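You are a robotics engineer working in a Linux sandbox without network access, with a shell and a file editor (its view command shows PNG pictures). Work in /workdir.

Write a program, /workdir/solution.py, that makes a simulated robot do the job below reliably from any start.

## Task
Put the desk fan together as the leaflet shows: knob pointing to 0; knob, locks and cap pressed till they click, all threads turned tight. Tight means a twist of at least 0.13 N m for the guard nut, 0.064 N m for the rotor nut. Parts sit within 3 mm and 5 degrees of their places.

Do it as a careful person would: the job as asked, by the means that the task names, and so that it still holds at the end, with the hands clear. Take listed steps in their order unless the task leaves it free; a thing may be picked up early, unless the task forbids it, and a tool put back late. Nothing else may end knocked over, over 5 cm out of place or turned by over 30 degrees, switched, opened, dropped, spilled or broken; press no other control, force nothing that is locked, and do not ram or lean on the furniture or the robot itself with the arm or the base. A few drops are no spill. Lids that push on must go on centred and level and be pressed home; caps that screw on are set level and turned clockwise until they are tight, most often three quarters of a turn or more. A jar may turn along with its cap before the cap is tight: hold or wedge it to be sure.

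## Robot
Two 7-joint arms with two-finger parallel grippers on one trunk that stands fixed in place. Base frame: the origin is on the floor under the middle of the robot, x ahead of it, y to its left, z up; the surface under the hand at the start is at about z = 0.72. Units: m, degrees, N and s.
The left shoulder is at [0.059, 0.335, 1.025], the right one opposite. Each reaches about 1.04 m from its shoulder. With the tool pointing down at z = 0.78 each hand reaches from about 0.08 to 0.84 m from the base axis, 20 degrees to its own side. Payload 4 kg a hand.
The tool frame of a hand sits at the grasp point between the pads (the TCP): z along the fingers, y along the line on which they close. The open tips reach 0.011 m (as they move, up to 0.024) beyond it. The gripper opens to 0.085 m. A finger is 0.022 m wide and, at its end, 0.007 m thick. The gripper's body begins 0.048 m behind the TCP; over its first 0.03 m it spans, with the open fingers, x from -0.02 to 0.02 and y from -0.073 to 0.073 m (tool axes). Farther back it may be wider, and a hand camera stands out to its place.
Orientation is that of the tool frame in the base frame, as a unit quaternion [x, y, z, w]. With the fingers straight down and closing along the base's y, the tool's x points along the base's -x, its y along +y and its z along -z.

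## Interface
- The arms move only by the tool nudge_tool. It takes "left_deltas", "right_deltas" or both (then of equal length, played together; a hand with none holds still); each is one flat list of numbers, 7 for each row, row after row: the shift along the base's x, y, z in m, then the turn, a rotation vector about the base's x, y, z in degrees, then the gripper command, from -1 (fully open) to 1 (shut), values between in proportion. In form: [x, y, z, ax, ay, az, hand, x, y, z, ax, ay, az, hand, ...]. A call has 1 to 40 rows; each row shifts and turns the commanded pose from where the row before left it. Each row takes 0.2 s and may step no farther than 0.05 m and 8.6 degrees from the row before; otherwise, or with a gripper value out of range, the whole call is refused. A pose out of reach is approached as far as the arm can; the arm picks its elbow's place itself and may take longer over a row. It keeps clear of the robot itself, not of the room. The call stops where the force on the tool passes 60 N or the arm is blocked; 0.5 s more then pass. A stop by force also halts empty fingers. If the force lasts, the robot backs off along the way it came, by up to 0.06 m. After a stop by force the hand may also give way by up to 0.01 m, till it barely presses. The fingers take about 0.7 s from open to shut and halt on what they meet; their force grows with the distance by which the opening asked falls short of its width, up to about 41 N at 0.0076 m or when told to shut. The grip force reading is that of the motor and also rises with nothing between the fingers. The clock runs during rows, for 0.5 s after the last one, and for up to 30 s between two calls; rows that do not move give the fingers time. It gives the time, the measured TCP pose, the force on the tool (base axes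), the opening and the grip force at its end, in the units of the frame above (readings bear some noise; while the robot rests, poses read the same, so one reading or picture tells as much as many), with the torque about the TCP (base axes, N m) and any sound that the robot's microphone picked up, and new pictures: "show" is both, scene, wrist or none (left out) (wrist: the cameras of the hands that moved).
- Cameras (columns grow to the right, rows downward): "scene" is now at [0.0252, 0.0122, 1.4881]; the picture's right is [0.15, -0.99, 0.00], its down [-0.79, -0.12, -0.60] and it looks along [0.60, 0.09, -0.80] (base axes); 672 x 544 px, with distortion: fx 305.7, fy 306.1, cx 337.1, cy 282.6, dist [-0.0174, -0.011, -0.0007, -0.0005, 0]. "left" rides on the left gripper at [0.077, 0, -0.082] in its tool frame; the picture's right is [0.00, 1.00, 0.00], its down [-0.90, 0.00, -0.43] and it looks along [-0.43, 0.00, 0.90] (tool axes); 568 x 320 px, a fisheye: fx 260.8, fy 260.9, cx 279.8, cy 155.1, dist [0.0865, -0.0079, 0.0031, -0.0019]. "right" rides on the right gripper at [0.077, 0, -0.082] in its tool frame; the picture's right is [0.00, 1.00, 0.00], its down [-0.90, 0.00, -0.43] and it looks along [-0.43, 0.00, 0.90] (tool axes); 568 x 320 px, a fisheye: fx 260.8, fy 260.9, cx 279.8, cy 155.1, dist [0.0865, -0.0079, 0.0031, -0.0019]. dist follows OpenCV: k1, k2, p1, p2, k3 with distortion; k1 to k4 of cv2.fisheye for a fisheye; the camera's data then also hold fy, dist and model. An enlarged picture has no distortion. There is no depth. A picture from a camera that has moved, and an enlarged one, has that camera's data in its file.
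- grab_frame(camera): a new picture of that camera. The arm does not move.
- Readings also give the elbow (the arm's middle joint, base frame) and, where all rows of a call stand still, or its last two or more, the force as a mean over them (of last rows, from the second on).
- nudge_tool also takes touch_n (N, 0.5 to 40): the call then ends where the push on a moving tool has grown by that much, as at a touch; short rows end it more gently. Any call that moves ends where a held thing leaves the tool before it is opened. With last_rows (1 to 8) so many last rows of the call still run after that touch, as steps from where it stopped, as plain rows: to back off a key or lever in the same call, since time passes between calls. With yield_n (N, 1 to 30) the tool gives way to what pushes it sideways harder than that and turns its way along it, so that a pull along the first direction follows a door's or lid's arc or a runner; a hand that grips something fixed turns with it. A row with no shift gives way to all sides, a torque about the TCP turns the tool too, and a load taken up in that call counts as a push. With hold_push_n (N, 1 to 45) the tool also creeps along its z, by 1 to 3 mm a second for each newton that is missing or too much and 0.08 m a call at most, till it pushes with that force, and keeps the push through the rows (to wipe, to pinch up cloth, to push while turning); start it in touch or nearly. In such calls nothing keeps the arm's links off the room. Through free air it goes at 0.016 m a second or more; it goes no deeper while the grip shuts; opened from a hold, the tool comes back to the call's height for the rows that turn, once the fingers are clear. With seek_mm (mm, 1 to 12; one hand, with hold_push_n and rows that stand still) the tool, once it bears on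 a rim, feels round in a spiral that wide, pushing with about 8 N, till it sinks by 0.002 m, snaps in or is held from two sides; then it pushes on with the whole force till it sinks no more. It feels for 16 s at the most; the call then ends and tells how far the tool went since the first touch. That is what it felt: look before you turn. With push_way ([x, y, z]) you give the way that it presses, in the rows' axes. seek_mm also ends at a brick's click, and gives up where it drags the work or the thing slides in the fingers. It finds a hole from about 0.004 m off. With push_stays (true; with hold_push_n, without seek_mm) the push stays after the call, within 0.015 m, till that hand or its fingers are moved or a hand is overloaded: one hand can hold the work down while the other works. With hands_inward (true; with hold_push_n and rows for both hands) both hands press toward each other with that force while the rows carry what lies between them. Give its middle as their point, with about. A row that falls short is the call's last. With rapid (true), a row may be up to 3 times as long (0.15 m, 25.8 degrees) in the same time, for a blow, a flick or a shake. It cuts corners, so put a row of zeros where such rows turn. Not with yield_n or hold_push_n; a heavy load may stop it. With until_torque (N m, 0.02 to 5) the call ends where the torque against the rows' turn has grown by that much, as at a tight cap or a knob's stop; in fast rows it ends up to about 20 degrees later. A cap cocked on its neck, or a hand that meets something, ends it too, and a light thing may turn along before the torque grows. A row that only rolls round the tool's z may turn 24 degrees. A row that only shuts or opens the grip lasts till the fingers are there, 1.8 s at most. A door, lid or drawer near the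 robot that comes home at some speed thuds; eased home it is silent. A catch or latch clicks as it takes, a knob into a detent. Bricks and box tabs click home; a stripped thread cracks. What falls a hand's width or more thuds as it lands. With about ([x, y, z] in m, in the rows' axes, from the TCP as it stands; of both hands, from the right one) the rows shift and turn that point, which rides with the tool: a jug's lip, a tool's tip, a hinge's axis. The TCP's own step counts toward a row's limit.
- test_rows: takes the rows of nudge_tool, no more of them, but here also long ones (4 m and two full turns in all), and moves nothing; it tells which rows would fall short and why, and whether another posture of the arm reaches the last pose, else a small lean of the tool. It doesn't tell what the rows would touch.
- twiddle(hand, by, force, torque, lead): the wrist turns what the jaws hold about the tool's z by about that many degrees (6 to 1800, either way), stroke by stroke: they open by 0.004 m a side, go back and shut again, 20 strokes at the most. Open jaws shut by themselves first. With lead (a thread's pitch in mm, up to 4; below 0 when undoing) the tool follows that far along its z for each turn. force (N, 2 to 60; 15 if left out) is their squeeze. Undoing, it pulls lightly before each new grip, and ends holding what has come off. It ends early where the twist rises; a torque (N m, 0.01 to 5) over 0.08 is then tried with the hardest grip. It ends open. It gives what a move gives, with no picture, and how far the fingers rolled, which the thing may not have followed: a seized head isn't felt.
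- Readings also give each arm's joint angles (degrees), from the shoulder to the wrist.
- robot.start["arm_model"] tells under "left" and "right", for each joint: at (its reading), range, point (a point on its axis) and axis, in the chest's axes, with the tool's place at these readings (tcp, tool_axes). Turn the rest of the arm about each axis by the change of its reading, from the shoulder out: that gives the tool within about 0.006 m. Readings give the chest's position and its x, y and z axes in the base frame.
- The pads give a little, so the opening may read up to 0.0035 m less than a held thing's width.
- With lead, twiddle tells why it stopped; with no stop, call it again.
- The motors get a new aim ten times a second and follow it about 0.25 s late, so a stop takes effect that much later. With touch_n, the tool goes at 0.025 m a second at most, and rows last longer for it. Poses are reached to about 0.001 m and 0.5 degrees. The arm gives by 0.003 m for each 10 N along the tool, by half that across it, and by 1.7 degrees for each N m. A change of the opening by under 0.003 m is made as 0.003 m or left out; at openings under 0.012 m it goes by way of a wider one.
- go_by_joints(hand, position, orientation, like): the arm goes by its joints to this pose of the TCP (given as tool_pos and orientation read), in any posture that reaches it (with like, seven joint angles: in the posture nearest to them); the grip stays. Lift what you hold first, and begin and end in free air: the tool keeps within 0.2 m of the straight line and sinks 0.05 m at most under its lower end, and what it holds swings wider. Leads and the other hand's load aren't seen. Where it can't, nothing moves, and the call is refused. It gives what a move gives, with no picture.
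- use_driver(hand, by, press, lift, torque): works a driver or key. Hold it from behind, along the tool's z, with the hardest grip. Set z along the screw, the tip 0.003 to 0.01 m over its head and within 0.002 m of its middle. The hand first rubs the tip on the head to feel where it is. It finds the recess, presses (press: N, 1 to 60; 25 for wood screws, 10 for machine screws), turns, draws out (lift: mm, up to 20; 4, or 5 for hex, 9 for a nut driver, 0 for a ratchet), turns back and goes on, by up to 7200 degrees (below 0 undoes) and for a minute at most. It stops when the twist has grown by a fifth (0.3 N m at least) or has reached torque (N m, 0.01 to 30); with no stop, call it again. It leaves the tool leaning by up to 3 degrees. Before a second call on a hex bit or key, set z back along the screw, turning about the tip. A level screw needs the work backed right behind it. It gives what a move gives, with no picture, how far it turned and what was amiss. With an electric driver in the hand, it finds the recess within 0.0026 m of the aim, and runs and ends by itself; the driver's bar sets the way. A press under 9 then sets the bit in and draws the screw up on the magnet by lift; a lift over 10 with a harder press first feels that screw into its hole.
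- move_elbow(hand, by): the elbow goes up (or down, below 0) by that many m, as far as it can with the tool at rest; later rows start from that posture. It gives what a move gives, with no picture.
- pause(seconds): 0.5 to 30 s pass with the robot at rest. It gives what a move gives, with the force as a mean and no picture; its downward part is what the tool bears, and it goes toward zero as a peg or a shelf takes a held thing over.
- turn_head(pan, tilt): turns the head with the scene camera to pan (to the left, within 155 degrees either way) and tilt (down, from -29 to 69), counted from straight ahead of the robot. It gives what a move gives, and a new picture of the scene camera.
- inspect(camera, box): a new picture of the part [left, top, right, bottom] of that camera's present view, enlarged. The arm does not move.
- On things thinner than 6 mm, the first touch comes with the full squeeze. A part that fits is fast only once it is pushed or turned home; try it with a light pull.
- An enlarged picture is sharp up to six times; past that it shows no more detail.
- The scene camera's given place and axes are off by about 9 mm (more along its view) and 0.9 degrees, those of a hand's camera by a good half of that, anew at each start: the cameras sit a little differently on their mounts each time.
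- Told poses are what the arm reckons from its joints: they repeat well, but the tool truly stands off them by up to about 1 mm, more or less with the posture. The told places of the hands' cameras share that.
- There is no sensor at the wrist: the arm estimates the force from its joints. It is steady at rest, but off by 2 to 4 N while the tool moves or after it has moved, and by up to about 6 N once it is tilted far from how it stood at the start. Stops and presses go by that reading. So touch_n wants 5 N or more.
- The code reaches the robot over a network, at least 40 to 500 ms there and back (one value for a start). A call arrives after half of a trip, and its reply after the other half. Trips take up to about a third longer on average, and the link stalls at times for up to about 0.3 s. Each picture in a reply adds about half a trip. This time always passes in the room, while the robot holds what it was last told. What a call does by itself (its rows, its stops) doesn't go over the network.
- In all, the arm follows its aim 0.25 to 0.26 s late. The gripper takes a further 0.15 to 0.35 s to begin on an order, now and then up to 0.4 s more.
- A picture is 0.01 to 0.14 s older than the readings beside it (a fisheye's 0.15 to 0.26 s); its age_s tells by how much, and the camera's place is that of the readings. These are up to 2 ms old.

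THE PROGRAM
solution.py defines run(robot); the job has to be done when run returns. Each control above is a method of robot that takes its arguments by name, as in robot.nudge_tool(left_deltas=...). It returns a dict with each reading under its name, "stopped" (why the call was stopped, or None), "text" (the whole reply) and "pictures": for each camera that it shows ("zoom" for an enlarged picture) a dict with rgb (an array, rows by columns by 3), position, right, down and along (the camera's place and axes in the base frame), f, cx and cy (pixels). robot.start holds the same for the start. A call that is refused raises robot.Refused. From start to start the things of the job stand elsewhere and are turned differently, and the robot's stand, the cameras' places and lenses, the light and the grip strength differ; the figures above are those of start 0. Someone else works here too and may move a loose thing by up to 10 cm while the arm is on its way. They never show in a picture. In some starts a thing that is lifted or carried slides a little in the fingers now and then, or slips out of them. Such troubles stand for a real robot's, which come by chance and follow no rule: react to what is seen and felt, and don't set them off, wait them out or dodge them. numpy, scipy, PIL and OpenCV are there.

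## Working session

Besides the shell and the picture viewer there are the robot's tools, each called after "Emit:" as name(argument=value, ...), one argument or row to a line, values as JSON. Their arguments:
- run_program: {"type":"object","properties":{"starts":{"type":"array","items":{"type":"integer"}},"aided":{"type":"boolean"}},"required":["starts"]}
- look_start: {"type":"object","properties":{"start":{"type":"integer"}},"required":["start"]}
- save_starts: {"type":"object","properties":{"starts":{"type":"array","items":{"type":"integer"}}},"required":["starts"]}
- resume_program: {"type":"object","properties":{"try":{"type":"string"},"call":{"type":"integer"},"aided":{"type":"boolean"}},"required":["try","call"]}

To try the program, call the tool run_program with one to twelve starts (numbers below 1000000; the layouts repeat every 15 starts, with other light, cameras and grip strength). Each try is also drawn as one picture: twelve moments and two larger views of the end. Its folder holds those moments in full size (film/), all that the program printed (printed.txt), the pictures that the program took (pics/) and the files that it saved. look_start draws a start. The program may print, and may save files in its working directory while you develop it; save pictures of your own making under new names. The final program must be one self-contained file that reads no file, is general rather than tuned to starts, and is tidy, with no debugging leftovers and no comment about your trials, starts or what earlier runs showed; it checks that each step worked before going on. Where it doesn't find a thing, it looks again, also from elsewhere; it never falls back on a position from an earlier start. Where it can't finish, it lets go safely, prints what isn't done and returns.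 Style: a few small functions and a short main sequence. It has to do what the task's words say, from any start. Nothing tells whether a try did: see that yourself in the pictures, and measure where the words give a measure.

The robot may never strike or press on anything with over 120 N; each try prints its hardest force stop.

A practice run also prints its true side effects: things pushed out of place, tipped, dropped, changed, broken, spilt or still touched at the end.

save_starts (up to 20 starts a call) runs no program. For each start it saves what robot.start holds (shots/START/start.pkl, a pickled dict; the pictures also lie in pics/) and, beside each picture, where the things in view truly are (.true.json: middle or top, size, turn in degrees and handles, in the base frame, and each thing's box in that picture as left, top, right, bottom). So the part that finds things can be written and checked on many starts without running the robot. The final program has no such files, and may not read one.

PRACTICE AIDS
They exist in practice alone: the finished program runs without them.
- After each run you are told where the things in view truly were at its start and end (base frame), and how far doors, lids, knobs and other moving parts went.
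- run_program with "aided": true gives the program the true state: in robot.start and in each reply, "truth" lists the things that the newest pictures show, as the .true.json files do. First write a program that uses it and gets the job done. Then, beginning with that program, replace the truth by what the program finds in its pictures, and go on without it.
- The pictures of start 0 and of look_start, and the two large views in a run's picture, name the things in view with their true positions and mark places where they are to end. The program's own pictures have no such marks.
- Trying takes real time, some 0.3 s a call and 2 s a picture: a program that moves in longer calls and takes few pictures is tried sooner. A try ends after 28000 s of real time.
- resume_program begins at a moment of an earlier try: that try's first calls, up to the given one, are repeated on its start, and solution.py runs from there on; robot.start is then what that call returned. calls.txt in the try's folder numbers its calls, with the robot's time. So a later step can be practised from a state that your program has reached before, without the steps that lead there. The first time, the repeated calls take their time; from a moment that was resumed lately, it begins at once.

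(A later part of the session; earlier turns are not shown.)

```bash
cd /workdir/dev; cat p6_handle.py
```

```text
# ---------------------------------------------------------------- picking a part up

Grip = namedtuple("Grip", "width tips headings leans shifts side", defaults=[(0, 5, -5), 0])
LEANS = (20, 10, 0, 30)
GRIPS = {
    KNOB: Grip(28, 3, range(10, 360, 20), LEANS, (0,)),
    REAR_GUARD: Grip(6.3, 33, range(0, 360, 90), (0, 10, 20), (0,), 94.5),
    GUARD_NUT: Grip(47, 3, range(0, 360, 15), (0, 10, -10, 20, 30, -20)),
    ROTOR: Grip(42, 13, range(60, 360, 90), LEANS, (0,)),
    ROTOR_NUT: Grip(28, 4, range(0, 360, 45), (0, 10, -10, 20, 30, -20)),
    FRONT_GUARD: Grip(52, 31, range(0, 360, 15), (10, 0, 20), (0,)),
    LOCK: Grip(16, 4, range(0, 360, 10), (*LEANS, 40), (0, 4, -4, 7, -7)),
    CAP: Grip(42, 2.5, range(0, 360, 15), LEANS)}
Plan = namedtuple("Plan", "cost thing arm hold width opening step seat", defaults=[None] * 7)


def holds(grip):
    """The ways to grip a part, as poses of the tool in the part's frame, each with a cost."""
    for heading, lean, shift, side in product(grip.headings, grip.leans, grip.shifts,
                                              {grip.side, -grip.side}):
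        height = grip.tips + 11 * abs(np.sin(np.radians(lean)))
        tips = pose(yaw=heading) @ tool_pose(np.array([shift, side, height]) * MM, 0, lean)
        if height - shift * np.tan(np.radians(lean)) < grip.tips + 6:
            yield (tips @ pose((0, 0, -tip_reach(grip.width * MM))),
                   0.15 * grip.leans.index(lean) + 0.1 * abs(shift))


def effort(arm, tool):
    strain = max(arm.strain(tool), arm.strain(raised(tool, 0.05)))
    return 2 * strain ** 2 + 20 * max(strain - 0.9, 0) + (arm.roll(tool) / 150) ** 2


def crowding(bench, tool, opening, points):
    return (max(0.004 - bench.headroom(tool, opening, points), 0) / 0.002) ** 2


def jinx(bench, tool):
    """The cost of a grip that is like those that have failed."""
    return sum(2 * (apart(tool, miss) < 0.03 and abs(tool[:3, 1] @ miss[:3, 1]) > 0.94)
               for miss in bench.misses)


def plan(bench, thing, step):
    """The arm, the grip and the turn on its seat with which a part moves most easily."""
    grip, points, seats = GRIPS[thing.shape], bench.obstacles(thing), step.seats()
    starts = sorted(((cost + effort(arm, thing.pose @ hold), arm, hold)
                     for arm in bench.arms for hold, cost in holds(grip)), key=lambda start: start[0])
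    best = Plan(np.inf)
    for cost, arm, hold in starts:
        if cost > best.cost:
            break
        tight = partial(crowding, bench, thing.pose @ hold, points=points)
        extra, opening = min((tight(opening) + extra, opening) for extra, gap in ((0, 14), (0.4, 8))
                             for opening in [(grip.width + gap) * MM])
        extra += tight(grip.width * MM) + jinx(bench, thing.pose @ hold)
        for seat, total in seats:
            tool = bench.base @ seat @ hold
            total += cost + extra + effort(arm, tool)
            if total < best.cost:
                total += crowding(bench, tool, (grip.width + 6) * MM, points)
                if total < best.cost:
                    best = Plan(total, thing, arm, hold, grip.width * MM, opening, step, seat)
    PLANS[id(best.hold), id(thing), id(step)] = (f'plan {thing.shape.name} cost {best.cost:.2f} {best.arm.side} open {best.opening*1000:.0f} lean {180-tilt_of(best.hold):.0f} roll {best.arm.roll(thing.pose @ best.hold):.0f} {best.arm.roll(bench.base @ best.seat @ best.hold):.0f} strain {best.arm.strain(thing.pose @ best.hold):.2f} {best.arm.strain(bench.base @ best.seat @ best.hold):.2f} room {bench.room(thing.pose @ best.hold, best.opening, points)*1000:.1f} {bench.room(bench.base @ best.seat @ best.hold, (grip.width + 6) * MM, points)*1000:.1f} seat yaw {yaw_of(best.seat):.0f}')  #DBG
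    return best


def choose(bench, steps):
    """Shares like parts out among like steps. Gives the plan for the easiest of these pairs."""
    things = [thing for thing in bench.loose if thing.shape is steps[0].shape]
    plans = [[plan(bench, thing, step) for thing in things] for step in steps]
    pairs = zip(*linear_sum_assignment([[way.cost ** 2 for way in row] for row in plans]))
    return min((plans[row][column] for row, column in pairs), key=lambda way: way.cost)


def confirm(views, shape, guess, spread):
    """A part's pose from close by, or Trouble where the pictures do not show it there."""
    seen = refit(views, shape, guess, spread, np.multiply(spread, 2.5))
    if seen.score < 0.4:
        raise Trouble(f"the {shape.name} is not where it was")
    return seen.pose


def check_hold(arm):
    """Measures the part in the hand: it may turn or slide between the fingers."""
    shape, part = arm.load.shape, arm.tool @ inv(arm.load.hold)
    grasp = pose(moved(arm.tool, (0, 0, 0.015)), heading_of(arm.tool))
    free = (1, 1, 1, 1 if shape in GRIPS and shape is not REAR_GUARD else 5, 1, 1)
    near, far = np.multiply([(0.7, 0.7, 0.5, 0.5, 1, 3), (4, 1, 4, 0.7, 5, 8)], free)
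    seen = refit([arm.look(shape, part, held=True)], shape, part, near, far, grasp)
    if seen.score < 0.45:
        raise Trouble(f"the {shape.name} does not sit well in the fingers")
    arm.load = arm.load._replace(hold=inv(seen.pose) @ arm.tool)


def viewpoint(bench, arm, tool, shape, where):
    """A free pose near another, and turned alike, from which the camera sees a shape well."""
    points, marks = bench.obstacles(), moved(where, shape.edges[::3, :3])

    def cost(goal):
        ray = unit((goal @ arm.eye)[:3, 3] - moved(where, shape.middle))
        hid = arm.unseen(goal, arm.width, arm.load, marks).mean()
        return (np.linalg.norm(goal - tool) + 0.3 * hid + 2 * max(hid - 0.5, 0)
                + 0.12 * np.linalg.norm(ray[:2]) + 0.05 * arm.strain(goal) ** 2)

    goals = [pose(moved(pose(yaw=heading_of(tool)), shift) * MM) @ tool for shift in product(
        (0, -20, -40, -70, -100, -140), (0, -40, 40, -90, 90), (0, 30, 70))]
    for goal in sorted(goals, key=cost):
        if all(bench.headroom(way, arm.opening + arm.width * bool(arm.load), points) > 0.008
               for way in arm.path(tool, goal, 0.02)[1:]) and arm.strain(goal) < 1:
            return goal
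    return tool


def pick(bench, way):
    """Looks at a part from above and between the fingers, grips it and lifts it."""
    log(PLANS.get((id(way.hold), id(way.thing), id(way.step)), f'plan turn {way.thing.shape.name} {way.cost:.1f} {way.arm.side} lean {lean_of(way.thing.pose @ way.hold):.0f} roll {way.arm.roll(way.thing.pose @ way.hold):.0f} width {way.width * 1000:.0f}'), 'at', pstr(way.thing.pose))  #DBG
    arm, thing, shape = bench.take(way.arm), way.thing, way.thing.shape
    tilt = [0.5 * (shape.radius > 0.03)] * 2
    arm.opening, bench.doubts = way.opening, [thing.pose]
    arm.travel(viewpoint(bench, arm, raised(thing.pose @ way.hold, 0.07), shape, thing.pose))
    first = arm.look(shape, thing.pose)
    thing.pose = confirm([first], shape, thing.pose, (3, 3, 1, *tilt, 4))
    goal = thing.pose @ way.hold
    arm.move(raised(goal, 0.07))
    if arm.move(raised(goal, 0.02), 5 * MM, touch_n=8) or arm.move(goal, 3 * MM, touch_n=7):
        bench.misses.append(goal)
        raise Trouble(f"something is in the way to the {shape.name}")
    second = arm.look(shape, thing.pose)
    for views in ([second], [first, second]):
        thing.pose = confirm(views, shape, thing.pose, (1, 1, 2, *tilt, 1))
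    hold = inv(thing.pose) @ arm.tool
    arm.grip(0)
    if not -max(3.5 * MM, way.width / 9) < arm.width - way.width < 1.2 * MM:
        bench.misses.append(goal)
        raise Trouble(f"the fingers missed the {shape.name}")
    bench.loose.remove(thing)
    arm.origin = arm.tool
    arm.load = Load(shape, hold, arm.width)
    arm.move(raised(arm.tool, 0.03), 0.01)
    check_hold(arm)
    overhang = shape.radius + 0.125 - apart(thing.pose, bench.base)
    if overhang > 0 and len(bench.mounted) > 1 and thing.pose[2, 3] < TABLE + 0.06:
        arm.move(pose([*overhang * unit((thing.pose - bench.base)[:2, 3]), 0]) @ arm.tool, 0.01)


# ---------------------------------------------------------------- setting it down

@dataclass(eq=False)
class Step:
    """A part, its seat on the fan, and the shape and pose of a landmark there.

    The heights over the seat, in mm, are those at which the part is clear of the fan, at which it
    has to find its way on, and under which it is on.
    """
    shape: Shape
    seat: np.ndarray
    clear: float
    gate: float
    rest: float
    landmark: tuple = None

    def seats(self):
        """The poses in which the part may be set down, each with a cost."""
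        if self.shape is KNOB:
            return [(self.seat @ pose(yaw=yaw), 0.6 * (yaw != 0) + abs(yaw) / 100)
                    for yaw in range(-120, 121, 20)]
        every = 90 if self.shape.period == 90 else 15
        return [(self.seat @ pose(yaw=yaw), 0) for yaw in range(0, 360, every)]


def sight_seat(bench, arm, step, seat):
    """Carries a part to where the camera sees past it to its seat. Gives the seat's pose."""
    landmark, frame = step.landmark or bench.outside()
    mark, target = bench.base @ frame, bench.base @ seat
    above = raised(target, (step.clear + 10) * MM) @ arm.load.hold
    goal = viewpoint(bench, arm, above, landmark, mark)
    arm.travel(goal, max(bench.obstacles()[:, 2].max() + 0.02 + arm.load.hold[2, 3], goal[2, 3]), 0.02)
    check_hold(arm)
    seen = fit([arm.look(landmark, mark)], landmark, mark, (2, 2, 0.7, 0, 0, 0.7),
               pose(moved(mark, landmark.middle)))
    if seen.score < 0.4:
        raise Trouble("the fan is not where it was")
    return seen.pose @ inv(mark) @ target


def lower(arm, step, target):
    """Lowers a part on its seat. Where it lands too high, it tries beside that place."""
    arm.move(raised(target, (step.clear + 10) * MM) @ arm.load.hold, 0.015)
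    for shift in ((0, 0), (0, 0), (1.2, 0), (-1.2, 0), (0, 1.2), (0, -1.2)):
        aim = pose(moved(pose(yaw=heading_of(arm.tool)), (*shift, 0)) * MM) @ target
        for height in (step.gate + 5, step.gate + 2, -2):
            touched = arm.move(raised(aim, height * MM) @ arm.load.hold, 2 * MM, touch_n=6)
            if height != step.gate + 2:
                check_hold(arm)
            if touched:
                break
        height = (arm.tool @ inv(arm.load.hold) - target)[2, 3] / MM
        log(f'landed {step.shape.name} {shift} {height:.1f} off {((arm.tool @ inv(arm.load.hold) - aim)[:2, 3] / MM).round(1)}')  #DBG
        if height < step.rest:
            return
        arm.move(raised(arm.tool, 5 * MM))
    raise Trouble(f"the {step.shape.name} does not go on")


def release(bench, arm):
    """Lets go of a part, and notes it as lying there."""
    thing = Thing(arm.load.shape, arm.tool @ inv(arm.load.hold))
    arm.load = None
    bench.loose.append(thing)
    bench.doubts = [thing.pose]
    arm.grip(arm.width + 7 * MM)
    return thing


def set_down(bench, arm, tool):
    """Lowers the hand to a pose in which its load stands on something, and lets go."""
    arm.travel(raised(tool, 0.02), step=0.02)
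    arm.move(raised(tool, -0.002), 2 * MM, touch_n=6)
    if (arm.tool - tool)[2, 3] > 0.018:
        raise Trouble(f"the {arm.load.shape.name} does not get down")
    release(bench, arm)


def press(bench, shape, where):
    """Presses a part down with the shut fingertips, harder and harder, till it clicks.

    The hand gives way to the side meanwhile, so that it does not tip the fan.
    """
    top, points = moved(where, (0, 0, shape.height)), bench.obstacles()

    def cost(way):
        arm, tool = way
        return (effort(arm, tool) + (180 - tilt_of(tool)) / 40 + (apart(arm.tool, tool) > 0.1) / 2
                + crowding(bench, raised(tool, 0.005), 0, points))

    arm, tool = min(((arm, tool_pose(top, bearing(top - arm.shoulder) + roll, lean)
                      @ pose((0.01 * (lean > 0), 0, -tip_reach(0))))
                     for arm in bench.arms for roll in (0, -40, 40) for lean in LEANS), key=cost)
    bench.take(arm).travel(raised(tool, 0.02), HIGH)
    arm.grip(0)
    arm.settle(raised(tool, 0.01))
    free, clicks, sunk = arm.force, arm.clicks, np.zeros(3)
    arm.move(raised(tool, -0.004), 2 * MM, touch_n=6)
    log(f'touch {shape.name} {(arm.tool - tool)[2, 3] / MM:.1f} lean {180 - tilt_of(tool):.0f}')  #DBG
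    for _ in range(24):
        push = arm.force - free
        if arm.clicks > clicks or push[2] > 51 or apart(arm.tool, tool) > 6 * MM:
            break
        step = np.r_[0.4 * push[:2], -3 if push[2] < 40 else -2] * MM
        arm.play([[*step, 0, 0, 0], [0] * 6])
        sunk += step
    log(f'pressed {shape.name} {((arm.tool - tool)[:3, 3] / MM).round(1)} {push.round(0)} N clicks {arm.clicks - clicks}')  #DBG
    arm.play([[*-sunk / 6, 0, 0, 0]] * 6 + [[*UP * 0.008, 0, 0, 0]] * 4)
    if arm.clicks == clicks:
        raise Trouble(f"the {shape.name} does not click")
    return arm


THREADS = {GUARD_NUT: (1.5, 0.35), ROTOR_NUT: (1.0, 0.23)}


def tighten(bench, shape, where, target):
    """Spins a nut down its thread till the twist rises, then turns it well past the twist asked.

    For that last turn the hand presses the fan down, so that it does not turn along.
    """
    grip, (pitch, torque) = GRIPS[shape], THREADS[shape]
    reach = (grip.tips + 1) * MM + tip_reach(grip.width * MM)
    arm = bench.nearest(target[:3, 3])
    if apart(arm.tool, target) > 0.03 or tilt_of(arm.tool) < 177:
        tool = tool_pose(where[:3, 3] + UP * reach, bearing(target[:3, 3] - arm.shoulder))
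        bench.take(arm).travel(raised(tool, 0.025))
        arm.grip((grip.width + 12) * MM)
        where = confirm([arm.look(shape, where)], shape, where, (0.7, 0.7, 4, 1, 1, 15))
        arm.move(tool_pose(where[:3, 3] + UP * reach, heading_of(tool)), 3 * MM, touch_n=7)
    arm.settle(tool_pose([*target[:2, 3], where[2, 3] + reach], heading_of(arm.tool)))
    for _ in range(6):
        if arm.note(bench.robot.twiddle(hand=arm.side, by=1440, torque=0.1, lead=pitch))["stopped"]:
            break
    arm.grip(0)
    tight = arm.play([[0, 0, 0, 0, 0, -1]] * 20, hold_push_n=16, until_torque=torque)
    arm.grip((grip.width + 10) * MM)
    seen = confirm([arm.look(shape, target)], shape, target, (0.7, 0.7, 3, 1, 1, 15))
    log('tightened', pstr(inv(target) @ seen))  #DBG
    if (seen - target)[2, 3] > 2 * MM or "torque" not in (tight or ""):
        raise Trouble(f"the {shape.name} does not get tight")
    return arm
```

```bash
cd /workdir/dev; cat p6b_fallen.py p7_main.py; cat sm.sh lg.sh fl.sh tu.sh
```

```text
# ---------------------------------------------------------------- parts that have moved or fallen

def cheapest(options, surcharge, limit=np.inf):
    """The best of some options (cost, ...), with a surcharge that is slow to work out."""
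    least, best = limit, None
    for cost, *option in sorted(options, key=lambda option: option[0]):
        if cost < least and (total := cost + surcharge(*option)) < least:
            least, best = total, option
    if best is None:
        raise Trouble("there is no room for the hand")
    return best


def tumbled(bench, view, shape, point, reach):
    """Where a picture shows a part that may lie askew, the surest first."""
    far, finds = (3, 3, 5, 15, 15, 8) if shape.part in FALLEN else (4, 4, 10, 6, 6, 4), []
    for find in bench.sight(view, shape, point, reach)[:4]:
        where, score = coloured(view, shape, refit([view], shape, find.pose, (1, 1, 1, 0, 0, 3), far))
        whole = min(0.4 + weakest(view, shape, where), 1) if shape.part in FALLEN else 1
        finds.append(Fit(where, score * whole))
    log('tumbled', shape.name, *[(pstr(f.pose), round(float(f.score), 2)) for f in finds])  #DBG
    return sorted((find for find in finds if find.score > 0.3), key=lambda find: -find.score)


def peer(bench, drum, where):
    """A close picture of a small part, with as much of one end in it as may be."""
    middle, points = moved(where, drum.middle), bench.obstacles()
    fan = [(45, 28, 156)] + [(100, 100, 190)] * (len(bench.mounted) > 1)

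    def option(arm, side, distance, roll, lean):
        ray = unit(np.r_[side, 1])
        eye = middle + distance * ray
        tool = tool_pose((0, 0, 0), bearing(eye - arm.shoulder) + roll, lean)
        tool[:3, 3] = eye - moved(tool, arm.eye[:3, 3])
        hid = (arm.unseen(tool, OPEN, None, moved(where, drum.hull[::20])).any()
               or hidden(moved(inv(bench.base), [middle]), moved(inv(bench.base), eye), fan)[0])
        return (effort(arm, tool) + 10 * distance + 20 * hid + 8 * ray @ (tool @ arm.eye)[:3, 2]
                - 6 * abs(ray @ where[:3, 2]), arm, tool)

    sides = [(0, 0), *0.45 * spokes(8), *0.9 * spokes(12)]
    ways = product(bench.arms, sides, (0.18, 0.24, 0.3), (0, -45, 45, -90, 90), (0, 20, 40))
    arm, tool = cheapest((option(*way) for way in ways),
                         lambda _, tool: crowding(bench, raised(tool, -0.01), OPEN, points))
    arm.opening = OPEN
    bench.take(arm).travel(tool)
    return arm.look(drum, where)


def examine(bench, drum, where):
    """Notes how a small part lies, if a close look shows it near a pose. Tells whether it does."""
    for _ in range(3):
        view = peer(bench, drum, where)
        finds = tumbled(bench, view, drum, moved(where, drum.middle), 0.035)
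        if not finds or finds[0].score < 0.35:
            return False
        where = finds[0].pose
        ray = unit(moved(inv(where), view.camera[:3, 3]))
        if abs(ray[2]) > 0.35:
            break
    else:
        return False
    facing = where if ray[2] < 0 else where @ drum.flip
    ring = fit([view], drum.underside, facing, (0.8, 0.8, 3, 0, 0, 0))
    thing = Thing(drum, facing if ring.score * view.unglared > drum.plain else facing @ drum.flip)
    if tilt_of(thing.pose) < 15:
        upright = bench.sight(view, drum.part, thing.pose[:3, 3], 0.01)
        if upright and upright[0].score > SURE:
            thing = Thing(drum.part, upright[0].pose)
        elif tilt_of(thing.pose) < 6:
            thing.pose = thing.pose @ drum.flip
    log('examined', drum.name, pstr(thing.pose), f'tilt {tilt_of(thing.pose):.0f} score {finds[0].score:.2f} ring {ring.score:.2f} end {ray[2]:.2f}', thing.shape is drum.part)  #DBG
    tr(bench, None, drum, thing.pose)  #DBG
    bench.loose.append(thing)
    return True


def hunt(bench, shape):
    """Looks for a missing part: where it may have got to, where the head sees one, everywhere."""
    look = FALLEN.get(shape, shape)

    def places():
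        yield from [where[:3, 3] for where in bench.doubts]
        finds = [find for view, area in zip(bench.scene_views(), AREAS)
                 for find in bench.sight(view, look, area, 0.26)]
        yield from (find.pose[:3, 3] for find in sorted(finds, key=lambda find: -find.score)[:3])
        yield from product((0.5, 0.7), (0.45, 0.25, 0.05, -0.15, -0.35))

    for place in places():
        view, place = bench.overview(place), np.r_[place[:2], TABLE]
        upright = [find for find in bench.sight(view, shape, place, REACH)[:1] if find.score > SURE]
        for find in upright + tumbled(bench, view, look, place, REACH):
            if look is shape and find.score > SURE:
                return bench.loose.append(Thing(shape, find.pose))
            if look is not shape and examine(bench, look, find.pose):
                return
    raise Lost(f"the {shape.name} is nowhere to be seen")


def next_slope(drum, slope):
    """The slope to which a part's axis is to be turned next, the slack in it, the steepest lean.

    A stout part that is upside down is first laid on its side. A flat one would not stay there,
    and is turned on till it topples the right way.
    """
    steady = np.degrees(np.arctan2(drum.height, 2 * drum.radius))
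    if slope < 135:
        return 0, 45 - steady / 2, 63
    return (90, steady / 2, 63) if steady > 20 else (54, 6, 86)


def pinches(bench, thing):
    """The ways to grip a fallen part, each with a cost and with the turn that it allows.

    A part that can't be turned where it lies is only moved, if need be by its ends.
    """
    drum, axis = thing.shape, thing.pose[:3, 2]
    middle = moved(thing.pose, drum.middle)
    for heading, lean in product(bearing(axis) + np.arange(0, 360, 15), range(-40, 41, 10)):
        along, across, up = axis @ pose(yaw=heading)[:3, :3]
        slope = wrap(np.degrees(np.arctan2(along, up)) - 90) + 90
        aim, slack, steepest = next_slope(drum, slope)
        turn, width = min(slope - aim, steepest - lean), GRIPS[drum.part].width * MM
        short = (slope - aim - turn) / slack
        cost = 1.5 * short + abs(lean) / 50 + max(lean + turn - 63, 0) / 10 + 5 * abs(across)
        if abs(across) > 0.97:
            cost, turn, width = 8 + abs(lean) / 50, 0, drum.height
        elif abs(across) > 0.25:
            continue
        elif short > 1 or not -30 < slope < 225:
            cost, turn = 7 + abs(lean) / 50 + 5 * abs(across), 0
        for shift, lift in product((2, -4), (1.5, 5, 9)):
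            tips = tool_pose(middle, heading, lean) @ at(shift * (-1 if lean > 0 else 1), 0, 4)
            low = bench.floor(middle) + (lift + 11 * abs(np.sin(np.radians(lean)))) * MM
            tips = raised(tips, max(low - tips[2, 3], 0))
            bite = -moved(inv(tips), middle)[2] / MM + 3 * abs(up)
            tool = tips @ pose((0, 0, -tip_reach(width)))
            for arm in bench.arms:
                yield (cost + lift / 10 + 0.3 * (shift < 0) + max(2 - bite, 0) ** 2 / 4 + effort(arm, tool),
                       turn, Plan(cost, thing, arm, inv(thing.pose) @ tool, width, width + 0.012))


def free_spots(bench, arm, lean):
    """The poses with some lean in which an arm may set its load down in a tray, with costs.

    A steep hand keeps to the arm's own tray, and a level one straight ahead of the shoulder:
    the forearm is then too low to pass over the fan or what stands beside the trays.
    """
    drum, trays = arm.load.shape, sorted(bench.trays, key=partial(apart, pose(arm.shoulder)))
    for tray, x, y in product(trays[:1 if lean > 45 else 2], np.linspace(-0.075, 0.075, 6),
                              np.linspace(-0.15, 0.15, 11)):
        spot = moved(tray, (x, y, 0.004))
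        gap = min(0.117 - abs(x), 0.192 - abs(y), *[apart(where, pose(spot)) - shape.radius
                                                    for shape, where in bench.parts()]) - drum.radius
        for roll in [0] if lean > 65 else range(-60, 61, 20):
            heading = bearing(spot - arm.shoulder) + roll
            tool = tool_pose((0, 0, 0), heading, lean)
            part = tool @ inv(arm.load.hold)
            foot = [*moved(part, drum.middle)[:2], moved(part, drum.hull)[:, 2].min()]
            goal = pose(spot - foot) @ tool
            goal = raised(goal, max(TABLE + 0.013 - hand_corners(goal, OPEN)[6:, :, 2].min(), 0))
            yield (effort(arm, goal) + effort(arm, tool_pose(spot, heading, -20)) + (roll / 50) ** 2
                   + (max(0.05 - gap, 0) / 0.015) ** 2 + 100 * (gap < 0.003), goal)


def turn_up(bench, thing):
    """Gives a fallen part up to a quarter turn towards standing, and sets it down in a tray."""
    points = bench.obstacles(thing)

    def hindrance(_, way):
        tool = thing.pose @ way.hold
        return jinx(bench, tool) + sum(crowding(bench, tool, gap, points)
                                       for gap in (way.width, way.opening))

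    turn, way = cheapest(pinches(bench, thing), hindrance)
    arm, lean = way.arm, lean_of(thing.pose @ way.hold) + turn
    pick(bench, way)
    goal, = cheapest(free_spots(bench, arm, lean), lambda goal: jinx(bench, goal)
                     + crowding(bench, raised(goal, 0.003), way.opening, points), 20)
    log(f'turn {turn:.0f} to lean {lean:.0f} roll {arm.roll(goal):.0f} room {bench.headroom(raised(goal, 0.005), way.opening, points) * 1000:.0f}', pstr(goal @ inv(arm.load.hold)))  #DBG
    bench.misses.append(goal)
    set_down(bench, arm, goal)
    bench.misses.pop()
    arm.rise()


def stand_up(bench, shape):
    """Sees to it that all loose parts of a shape are found and stand upright."""
    for _ in range(12):
        doubtful = [thing for thing in bench.loose if thing.shape is FALLEN.get(shape)]
        if doubtful:
            bench.loose.remove(doubtful[0])
            bench.doubts = [doubtful[0].pose]
            if examine(bench, doubtful[0].shape, doubtful[0].pose) and bench.loose[-1].shape is not shape:
                turn_up(bench, bench.loose[-1])
        elif shape in bench.missing():
            hunt(bench, shape)
        else:
            return
    raise Lost(f"the {shape.name} does not get upright")


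# ---------------------------------------------------------------- the job

STEPS = [
    Step(KNOB, at(*STEM, 28.5), 9.5, 9.5, 5.5, (DIGITS, pose())),
    Step(REAR_GUARD, at(0, 0, 100), 56, 4.4, 6, (MOTOR, pose())),
    Step(GUARD_NUT, at(0, 0, 104.6), 52, 10.5, 9.8, (SHAFT, pose())),
    Step(ROTOR, at(0, 0, 122.2), 34, 25, 3, (SHAFT, pose())),
    Step(ROTOR_NUT, at(0, 0, 148.3), 8, 8, 6.8, (ROTOR, at(0, 0, 122.2))),
    Step(FRONT_GUARD, at(0, 0, 144), 14, 14, 4),
    *[Step(LOCK, at(*corner, 149.2), 9, 9, 5, (PIN, at(*corner, 149.2, 90 * turn)))
      for turn, corner in enumerate(CORNERS)],
    Step(CAP, at(0, 0, 186), 7, 7, 4)]


def sits_right(way, error):
    """Whether a part that lies off its seat by some error is ready to be fastened."""
    shape = way.step.shape
    height, tilt = (2.2, 1.3) if shape.radius > 0.1 else (way.step.rest + 2, 6)
    pointer = wrap(yaw_of(way.seat @ error)) if shape is KNOB else 0
    return error[2, 3] < height * MM and tilt_of(error) < tilt and abs(pointer) < 2.5


def put_on(bench, steps):
    """Brings a part to its seat. Gives the plan that it followed and the pose where it lies."""
    stand_up(bench, steps[0].shape)
    way = choose(bench, steps)
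    pick(bench, way)
    target = sight_seat(bench, way.arm, way.step, way.seat)
    lower(way.arm, way.step, target)
    thing = release(bench, way.arm)
    view = way.arm.look(thing.shape, thing.pose)
    thing.pose = confirm([view], thing.shape, thing.pose, (1, 1, 2, 2, 2, 3))
    log('released', thing.shape.name, pstr(inv(target) @ thing.pose))  #DBG
    tr(bench, way.arm, thing.shape, thing.pose)  #DBG
    if not sits_right(way, inv(target) @ thing.pose):
        raise Trouble(f"the {thing.shape.name} does not sit right")
    bench.loose.remove(thing)
    bench.doubts = []
    return way, thing.pose, target


def fasten(bench, way, where, target):
    shape, arm = way.step.shape, way.arm
    if shape in THREADS:
        arm = tighten(bench, shape, where, target)
    elif shape in (KNOB, LOCK, CAP):
        arm = press(bench, shape, where)
    bench.mounted.append((shape, way.seat))
    bench.find_fan(arm)
    tr(bench, arm, shape, where)  #DBG


def let_go(bench):
    """Lays a part that is still held back where it came from, and lifts the hands clear."""
    for arm in bench.arms:
        if arm.load:
            with suppress(Trouble):
                arm.rise()
                set_down(bench, arm, arm.origin)
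        if arm.tool[2, 3] < HIGH - 0.01:
            arm.load = None
            arm.grip(max(arm.opening, arm.width + 8 * MM))
        arm.rise()


def look_again(bench):
    """After a mishap: forgets the part in question unless it is on the fan, and finds the fan."""
    bench.loose = [thing for thing in bench.loose if thing.pose[2, 3] > TABLE + 0.02
                   or all(apart(thing.pose, where) > 0.012 for where in bench.doubts)]
    for arm in bench.arms:
        if arm.spill is not None:
            bench.doubts, arm.spill = [arm.spill, *bench.doubts], None
    if bench.trays:
        bench.find_fan(bench.nearest(bench.base[:3, 3]))


def insist(bench, action, *details, tries=10):
    """Repeats an action till it works, and after each failure looks at how things stand."""
    for attempt in range(tries):
        try:
            if attempt:
                let_go(bench)
                look_again(bench)
            return action(bench, *details)
        except (Trouble, bench.robot.Refused) as trouble:
            print(f"Trying again: {trouble}.") if "purpose" not in str(trouble) else 0  #DBG
            #DBG3 print(f"Trying again: {trouble}.")
            log('TROUBLE', trouble, bench.robot.n)  #DBG
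    raise Lost("it failed too often")


def run(robot):
    robot = Spy(robot); SPY.append(robot)  #DBG
    if robot.start.get('t', 0) == 0:  #DBG
      bench, steps = Bench(robot), list(STEPS)  #DBG2
    if robot.start.get('t', 0) > 0: bench = resume(robot.r); steps = [s for s in STEPS if not any(s.shape is a and abs(s.seat - b)[:3, 3].max() < 3e-3 for a, b in bench.mounted)]  #DBG
    try:
        if bench.base is None:  #DBG
          insist(bench, Bench.survey, tries=2)  #DBG2
          save_state(bench, 'survey')  #DBG
        while steps:
            way, *poses = insist(bench, put_on, [s for s in steps if s.shape is steps[0].shape])
            insist(bench, fasten, way, *poses, tries=3)
            steps.remove(way.step)
            save_state(bench, f's{10 - len(steps)}')  #DBG
        print("The fan is put together.")
    except Lost as reason:
        print(f"Giving up: {reason}. Not done:", ", ".join(step.shape.name for step in steps))
    with suppress(Trouble):
        let_go(bench)
        bench.take(None)
#!/bin/bash
# sm.sh dir from : summary lines
sed -n "/${2:-.}/,/${3:-@@@}/p" /workdir/runs/$1/log.txt | grep -E "^(plan|turn|examined|forgot|landed|released|tightened|touch|pressed|TROUBLE|===|X ${X})|twidd.*stopped|heard|left the tool|hardest" | sed -E 's/ tilt \(-?0.0,-?0.0\)//g; s/\{.hand.*rolled:/ /; s/ strain.*room/ room/; s/p=.*q=\[[-0-9,]*\]//' | cut -c1-${W:-110}
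#!/bin/bash
# lg.sh dir from-pattern : log without the plain moves
sed -n "/${2:-.}/,/${3:-@@@}/p" /workdir/runs/$1/log.txt | grep -v -E '^  #[0-9]+ [0-9]+s (nudge|go_by) [lr] (\{.hand.*\})? p=.*q=\[[-0-9,]*\]$' | sed -E 's/ q=\[[-0-9,]*\]//; s/ T=\[[^]]*\]//; s/the commanded pose is now the measured one//; s/np.float64//g' | cut -c1-${W:-210}
#!/bin/bash
grep -E "^(=== drop|TROUBLE|plan turn|turn|examined|forgot|TRUE)" /workdir/runs/$1/log.txt | sed -E "s/\(' fan base'[^)]*\) //; s/ yaw [-0-9.]+ tilt \([^)]*\)//; s/\('[a-z ]+', \[/[/g; s/, [-0-9.]+, ([0-9]+)\)/ \1/g" | awk '/^TRUE/{printf " %s", substr($0,6,70); next} {printf "\n%s", $0}' | sed -E 's/\.[0-9]([,)])/\1/g; s/examined/ex/; s/plan turn/pl/' | cut -c1-${W:-150}
#!/bin/bash
awk '/^turn [0-9]/{printf "\n%s %s %s %s | ", $2,$5,$7,$10; f=1} f&&/touch_n/{print $0; f=0}' /workdir/runs/$1/log.txt | sed -E "s/#[0-9]+ [0-9]+s nudge//; s/\{'touch_n': 6\}//; s/ F=.*g=[0-9.]+//; s/hardest press[^N]*N//" | grep . | cut -c1-150
```

```bash
cd /workdir/runs/040_start200; ls | head -5; ls film; W=170 /workdir/dev/sm.sh 040_start200 "=== s4"; cat printed.txt | tail -20
```

```text
calls.txt
f0010_01_digits.jpg
f0012_02_base.jpg
f0012_03_digits.jpg
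f0014_04_base.jpg
00_0s.png
01_25s.png
02_48s.png
03_76s.png
04_102s.png
05_151s.png
06_201s.png
07_251s.png
08_363s.png
09_534s.png
10_751s.png
11_896s.png
=== s4 call 243 t=762
plan front guard cost 0.02 left open 66 lean 10 roll -14 19 room 71.5 16.1 seat yaw 90 at (551.0,-170.2,724.1) yaw -0.0
  #255 785s nudge l   stopped in row 12 (left hand): the held thing left the tool; the commanded pose is now the measured one
TROUBLE the part slipped out of the fingers 255
Trying again: the part slipped out of the fingers.
Giving up: the front guard is nowhere to be seen. Not done: front guard, lock, lock, lock, lock, cap
```

```bash
cd /workdir/runs/040_start200; sed -n '/=== s4/,$p' log.txt | cut -c1-220 | head -60; ls *.png | tail -5; ls ..
```

```text
=== s4 call 243 t=762
plan front guard cost 0.02 left open 66 lean 10 roll -14 19 strain 0.00 0.00 room 71.5 16.1 seat yaw 90 at (551.0,-170.2,724.1) yaw -0.0 tilt (0.0,0.0)
  #244 766s nudge l  p=[548.9,-166.7,970.3] h=-59.9 F=[0.5,0.4,-0.1] T=[-0.06,0.23,-0.1] w=66.4 g=0.0 q=[40,53,-16,40,11,79,11]
  #245 768s nudge l  p=[549.7,-167.5,847.6] h=-60.1 F=[0.7,-0.2,-0.9] T=[0.15,0.36,-0.04] w=66.4 g=0.1 q=[38,57,-15,53,11,61,10]
fit f0246_38_frontguard 0.87 (551.1,-170.6,724.2) yaw 0.0 tilt (0.0,0.0) moved [0.1, -0.3, 0.1] 0.1
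fit f0246_39_frontguard 0.87 (551.1,-170.6,724.2) yaw 0.0 tilt (0.0,0.0) moved [0.1, -0.3, 0.1] 0.1
  #247 769s nudge l  p=[549.6,-167.7,848.0] h=-60.1 F=[0.5,0.1,-0.7] T=[0.11,0.35,-0.07] w=66.4 g=0.1 q=[38,57,-15,53,11,61,10]
  #248 772s nudge l {'touch_n': 8} p=[549.8,-167.6,796.7] h=-60.1 F=[0.2,-0.2,-0.6] T=[0.0,0.3,-0.01] w=66.4 g=0.0 q=[38,61,-14,56,12,55,10]
  #249 775s nudge l {'touch_n': 7} p=[548.7,-167.8,777.5] h=-59.6 F=[0.5,0.8,-0.4] T=[-0.17,0.29,0.07] w=66.4 g=0.0 q=[39,62,-14,56,12,53,9]
fit f0250_40_frontguard 0.83 (551.6,-170.1,724.2) yaw 0.1 tilt (0.0,0.0) moved [0.5, 0.5, -0.0] 0.0
fit f0250_41_frontguard 0.83 (551.6,-170.0,724.1) yaw 0.1 tilt (0.0,0.1) moved [0.5, 0.5, -0.0] 0.0
fit f0250_42_frontguard 0.75 (551.3,-170.4,724.1) yaw 0.0 tilt (-0.0,-0.0) moved [-0.3, -0.3, -0.0] -0.0
fit f0250_43_frontguard 0.75 (551.3,-170.4,724.1) yaw 0.0 tilt (-0.0,-0.1) moved [-0.3, -0.4, -0.0] -0.0
  #251 777s nudge l  p=[548.9,-167.9,778.0] h=-59.5 F=[-0.4,-0.1,-0.7] T=[-0.03,0.12,0.12] w=50.7 g=48.4 q=[39,62,-14,56,12,53,9]
  #252 779s nudge l  p=[548.7,-166.8,807.9] h=-59.5 F=[1.0,0.0,-2.1] T=[-0.03,0.37,-0.04] w=50.7 g=48.5 q=[38,60,-14,56,12,56,9]
fit f0253_44_frontguard 0.75 (550.1,-170.2,754.1) yaw 0.1 tilt (0.3,0.1) moved [-1.1, -0.8, -0.5] -0.0
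fit f0253_45_frontguard 0.80 (550.0,-170.2,753.8) yaw 0.1 tilt (0.1,0.2) moved [-1.3, -0.8, -0.8] -0.1
fit f0253_46_frontguard 0.81 (549.9,-170.3,753.8) yaw 0.1 tilt (-0.0,0.2) moved [-0.1, -0.1, -0.0] -0.0
  #254 782s nudge l  p=[548.6,-167.5,958.3] h=-59.6 F=[1.5,-0.7,-0.7] T=[0.21,0.53,-0.13] w=50.7 g=47.6 q=[40,53,-15,41,10,77,10]
  #255 785s nudge l  p=[558.2,59.9,959.6] h=-25.8 F=[-0.1,-0.4,-1.5] T=[0.04,0.3,-0.07] w=24.4 g=1.9 q=[24,32,-8,80,5,58,-7] stopped in row 12 (left hand): the held thing left the tool; the commanded pose is now the meas
TROUBLE the part slipped out of the fingers 255
  #256 786s nudge l  p=[557.9,60.4,959.7] h=-25.8 F=[0.2,0.4,-0.8] T=[-0.09,0.38,-0.09] w=31.9 g=0.0 q=[24,32,-7,80,5,58,-7]
  #257 787s nudge l  p=[558.0,60.2,970.3] h=-25.8 F=[0.8,0.1,-0.7] T=[-0.06,0.43,-0.05] w=31.9 g=0.0 q=[24,32,-8,79,5,60,-7]
  #258 788s nudge r  p=[380.1,-499.9,1039.7] h=-30.0 F=[-0.7,0.0,1.0] T=[-0.02,0.02,0.02] w=85.1 g=0.0 q=[-30,8,-2,98,0,73,-2]
  #259 790s nudge l  p=[573.5,140.5,1044.2] h=-20.4 F=[-0.3,0.6,-1.9] T=[-0.14,-0.01,-0.04] w=85.1 g=0.1 q=[15,17,-7,92,3,46,-2]
fit f0260_47_rearguard 0.64 (604.8,130.6,820.0) yaw -31.9 tilt (0.0,0.0) moved [0.1, 1.0, 0.0] 0.1
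fan rear guard (604.8,130.6,820.0) yaw -31.9 tilt (0.0,0.0) 0.64
  #261 792s nudge l  p=[531.6,72.8,982.7] h=-29.0 F=[0.5,0.7,-1.4] T=[-0.18,0.38,-0.08] w=85.1 g=0.0 q=[21,19,-9,102,6,34,-4]
fit f0262_48_frontguard 0.23 (511.2,23.9,747.9) yaw 16.6 tilt (0.0,0.0) moved [0.1, 0.0, -0.1] -0.1
fit f0262_49_frontguard 0.25 (512.0,24.4,748.2) yaw 16.5 tilt (2.3,-1.1) moved [0.9, 0.5, 0.3] -0.3
fit f0262_50_frontguard 0.20 (588.7,-15.7,748.1) yaw 11.6 tilt (0.0,0.0) moved [-0.0, -0.2, 0.1] 3.3
fit f0262_51_frontguard 0.24 (588.0,-17.5,756.0) yaw 12.7 tilt (1.8,-1.1) moved [-0.7, -2.0, 8.0] 4.4
fit f0262_52_frontguard 0.24 (587.7,-17.2,757.0) yaw 12.6 tilt (2.0,-1.4) moved [-0.3, 0.3, 1.0] -0.0
fit f0262_53_frontguard 0.14 (445.1,157.0,720.0) yaw 5.9 tilt (0.0,0.0) moved [-0.1, 0.2, 0.0] 0.5
fit f0262_54_frontguard 0.17 (444.0,158.1,722.9) yaw 4.2 tilt (0.8,0.7) moved [-1.2, 1.3, 2.9] -1.1
fit f0262_55_frontguard 0.11 (702.3,0.8,720.0) yaw 69.7 tilt (0.0,0.0) moved [0.0, -0.1, -0.0] 3.1
fit f0262_56_frontguard 0.16 (702.8,-3.2,724.3) yaw 68.6 tilt (-0.2,2.3) moved [0.5, -4.1, 4.3] 2.0
fit f0262_57_frontguard 0.15 (702.9,-3.4,724.5) yaw 68.6 tilt (-0.3,2.3) moved [0.1, -0.2, 0.1] -0.0
tumbled front guard ('(511.2,23.9,747.9) yaw 16.6 tilt (0.0,0.0)', 0.23) ('(587.7,-17.2,757.0) yaw 12.6 tilt (2.0,-1.4)', 0.24) ('(445.1,157.0,720.0) yaw 5.9 tilt (0.0,0.0)', 0.14) ('(702.9,-3.4,724.5) yaw 68.6 tilt (-0.
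  #263 799s nudge l  p=[380.2,500.2,1041.0] h=30.1 F=[-0.1,-0.5,-0.1] T=[0.21,0.23,0.05] w=85.1 g=0.0 q=[-12,8,18,99,-3,73,1]
  #264 800s go_by l {'hand': 'left','position': [0.38,0.5,1.04],'like': [-10,10,-25,100,5,70,0],'orientation': [0.9659258262890682,0.2588190451025207,1.5848095757158822e-17,5.914589856893348e-17]} p=[380.5,500.1,1039.8] 
  #265 804s nudge r  p=[520.7,-180.6,983.4] h=18.4 F=[-0.8,0.1,0.2] T=[-0.02,-0.1,0.17] w=85.1 g=0.0 q=[0,14,-22,110,10,32,-9]
fit f0266_58_tray 0.95 (639.1,-170.3,720.0) yaw -90.0 tilt (0.0,0.0) moved [0.1, -0.3, 0.0] -0.1
fit f0266_59_frontguard 0.18 (562.4,-78.7,724.0) yaw 34.5 tilt (0.0,0.0) moved [-0.0, -0.0, 0.0] -0.0
fit f0266_60_frontguard 0.19 (561.1,-80.2,724.7) yaw 36.1 tilt (0.7,3.8) moved [-1.3, -1.5, 0.7] 1.5
fit f0266_61_frontguard 0.17 (474.7,-86.6,724.0) yaw 74.3 tilt (0.0,0.0) moved [0.0, -0.1, 0.0] 0.0
fit f0266_62_frontguard 0.19 (475.9,-87.9,722.1) yaw 75.3 tilt (-2.5,3.0) moved [1.3, -1.4, -1.9] 1.0
fit f0266_63_frontguard 0.16 (442.4,-38.1,720.1) yaw 50.2 tilt (0.0,0.0) moved [0.0, 0.1, 0.1] 0.1
fit f0266_64_frontguard 0.19 (443.0,-37.8,720.8) yaw 49.8 tilt (-0.5,0.3) moved [0.7, 0.4, 0.8] -0.3
fit f0266_65_frontguard 0.16 (510.8,-41.6,720.2) yaw 64.6 tilt (0.0,0.0) moved [-0.1, 0.2, 0.1] -0.4
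fit f0266_66_frontguard 0.19 (509.5,-42.1,721.1) yaw 65.2 tilt (2.2,-0.2) moved [-1.4, -0.2, 1.1] 0.2
tumbled front guard ('(562.4,-78.7,724.0) yaw 34.5 tilt (0.0,0.0)', 0.18) ('(474.7,-86.6,724.0) yaw 74.3 tilt (0.0,0.0)', 0.17) ('(442.4,-38.1,720.1) yaw 50.2 tilt (0.0,0.0)', 0.16) ('(510.8,-41.6,720.2) yaw 64.6 tilt (0
  #267 809s nudge r  p=[379.6,-499.6,1039.8] h=-29.9 F=[0.1,0.4,-0.7] T=[-0.07,0.1,0.03] w=85.1 g=0.1 q=[-28,8,0,99,0,73,-2]
  #268 810s go_by r {'hand': 'right','position': [0.38,-0.5,1.04],'like': [-10,10,-25,100,5,70,0],'orientation': [0.9659258262890682,-0.2588190451025207,-1.5848095757158822e-17,5.914589856893348e-17]} p=[380.1,-500.4,103
  #269 811s turn_ r {'pan': 0,'tilt': 50} p=[380.1,-500.3,1039.8] h=-29.8 F=[0.0,0.4,-0.6] T=[0.02,0.15,0.04] w=85.1 g=0.1 q=[-28,8,1,98,0,73,-2]
  #273 819s nudge l  p=[660.4,22.8,984.0] h=-27.4 F=[0.4,0.7,-1.8] T=[-0.17,0.27,-0.03] w=85.1 g=0.1 q=[14,38,-24,72,21,48,-13]
fit f0274_67_frontguard 0.23 (587.5,-20.2,748.0) yaw 6.6 tilt (0.0,0.0) moved [0.1, 0.1, -0.1] -2.4
fit f0274_68_frontguard 0.29 (586.7,-20.3,749.1) yaw 7.5 tilt (1.9,-0.4) moved [-0.8, 0.1, 1.0] -1.5
fit f0274_69_frontguard 0.27 (586.6,-20.3,749.3) yaw 7.3 tilt (2.1,-0.6) moved [-0.0, -0.0, 0.2] -0.2
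fit f0274_70_frontguard 0.17 (662.7,36.2,720.1) yaw 7.0 tilt (0.0,0.0) moved [-0.0, -0.0, 0.0] -0.0
v0294.png
v0296.png
v0298.png
v0302.png
v0304.png
001_start0
003_start0
004_start0
005_start0
006_start0
007_start0
008_start0
009_start1
010_start17
010_start18
010_start20
010_start22
010_start25
010_start27
010_start39
010_start41
011_start18
011_start39
012_start18
012_start39
013_start20
013_start27
014_start20
014_start3
014_start7
015_start20
016_start20
017_start13
017_start20
017_start3
017_start7
018_start20
019_start20
020_start20
021_start20
022_start20
023_start101
023_start102
023_start104
023_start105
023_start106
023_start107
024_start104
024_start105
024_start106
024_start107
024_start108
024_start109
024_start110
024_start111
024_start112
024_start113
025_start110
026_start110
027_start110
028_start110
029_start111
030_start110
031_start110
032_start110
033_start110
034_start110
035_start110
036_start101
036_start104
036_start105
036_start107
036_start112
036_start113
037_start101
037_start107
037_start114
037_start115
037_start118
037_start123
038_start118
039_start118
040_start200
040_start201
040_start202
040_start203
040_start204
040_start205
040_start206
040_start207
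```

View /workdir/runs/040_start200/film/11_896s.png

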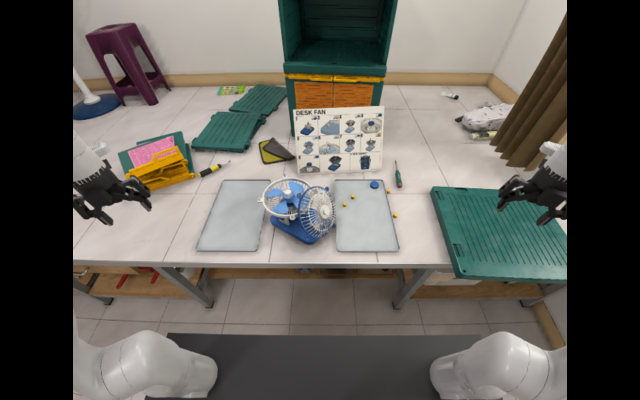

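```bash
cd /workdir/runs; for d in 010* 023* 024* 036* 037* 040*; do awk -v d=$d '/^plan/{p=$2" "$3} /^  #/{l=$0} /TROUBLE.*(slipped|sit well|left)/{match(l,/p=\[[^]]*\]/); printf "%s | %s | %s | %s\n", d, p, substr(l,RSTART,RLENGTH), $0}' $d/log.txt 2>/dev/null; done | cut -c1-150; echo; for d in 023* 024* 036* 037* 040*; do echo "$d $(tail -1 $d/printed.txt | cut -c1-90)"; done
```

```text
023_start102 | front guard | p=[549.6,-167.6,901.8] | TROUBLE the part slipped out of the fingers
024_start104 | rotor nut | p=[725.5,278.4,901.4] | TROUBLE the part slipped out of the fingers
024_start105 | front guard | p=[506.7,-39.4,958.0] | TROUBLE the part slipped out of the fingers
024_start107 | lock cost | p=[723.0,-163.2,921.1] | TROUBLE the part slipped out of the fingers
024_start107 | lock cost | p=[734.6,-218.0,902.1] | TROUBLE the part slipped out of the fingers
024_start107 | lock cost | p=[676.5,-172.8,836.1] | TROUBLE the part slipped out of the fingers
024_start111 | knob cost | p=[723.8,-164.1,877.9] | TROUBLE the part slipped out of the fingers
036_start104 | rotor cost | p=[686.2,401.0,792.3] | TROUBLE the part slipped out of the fingers 181
036_start104 | rotor nut | p=[724.9,278.9,944.4] | TROUBLE the part slipped out of the fingers 235
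036_start105 | lock cost | p=[686.0,-265.1,876.3] | TROUBLE the part slipped out of the fingers 411
037_start107 | cap cost | p=[529.3,16.0,950.6] | TROUBLE the part slipped out of the fingers 498
040_start200 | front guard | p=[558.2,59.9,959.6] | TROUBLE the part slipped out of the fingers 255
040_start202 | cap cost | p=[746.7,-249.1,981.2] | TROUBLE the part slipped out of the fingers 448
040_start203 | lock cost | p=[624.1,-281.9,964.8] | TROUBLE the part slipped out of the fingers 411
040_start203 | lock cost | p=[613.3,-344.6,785.4] | TROUBLE the lock does not sit well in the fingers 435

023_start101 The fan is put together.
023_start102 The fan is put together.
023_start104 Giving up: it failed too often. Not done: guard nut, rotor, rotor nut, front guard, lock, 
023_start105 Giving up: it failed too often. Not done: guard nut, rotor, rotor nut, front guard, lock, 
023_start106 Giving up: it failed too often. Not done: lock, lock, lock, lock, cap
023_start107 Giving up: the knob is nowhere to be seen. Not done: knob, rear guard, guard nut, rotor, r
024_start104 Refused: it found no way there; nothing moved
024_start105 Giving up: the front guard is nowhere to be seen. Not done: front guard, lock, lock, lock,
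024_start106 The fan is put together.
024_start107 Giving up: it failed too often. Not done: lock, lock, cap
024_start108 The fan is put together.
024_start109 The fan is put together.
024_start110 The fan is put together.
024_start111 Giving up: it failed too often. Not done: knob, rear guard, guard nut, rotor, rotor nut, f
024_start112 Giving up: it failed too often. Not done: lock, lock, lock, cap
024_start113 Giving up: it failed too often. Not done: guard nut, rotor, rotor nut, front guard, lock, 
036_start101 The fan is put together.
036_start104 The fan is put together.
036_start105 The fan is put together.
036_start107 Giving up: it failed too often. Not done: rotor nut, front guard, lock, lock, lock, lock, 
036_start112 The fan is put together.
036_start113 The fan is put together.
037_start101 The fan is put together.
037_start107 Giving up: the cap is nowhere to be seen. Not done: cap
037_start114 The fan is put together.
037_start115 The fan is put together.
037_start118 The fan is put together.
037_start123 The fan is put together.
040_start200 Giving up: the front guard is nowhere to be seen. Not done: front guard, lock, lock, lock,
040_start201 The fan is put together.
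040_start202 The fan is put together.
040_start203 The fan is put together.
040_start204 The fan is put together.
040_start205 The fan is put together.
040_start206 The fan is put together.
040_start207 The fan is put together.
```

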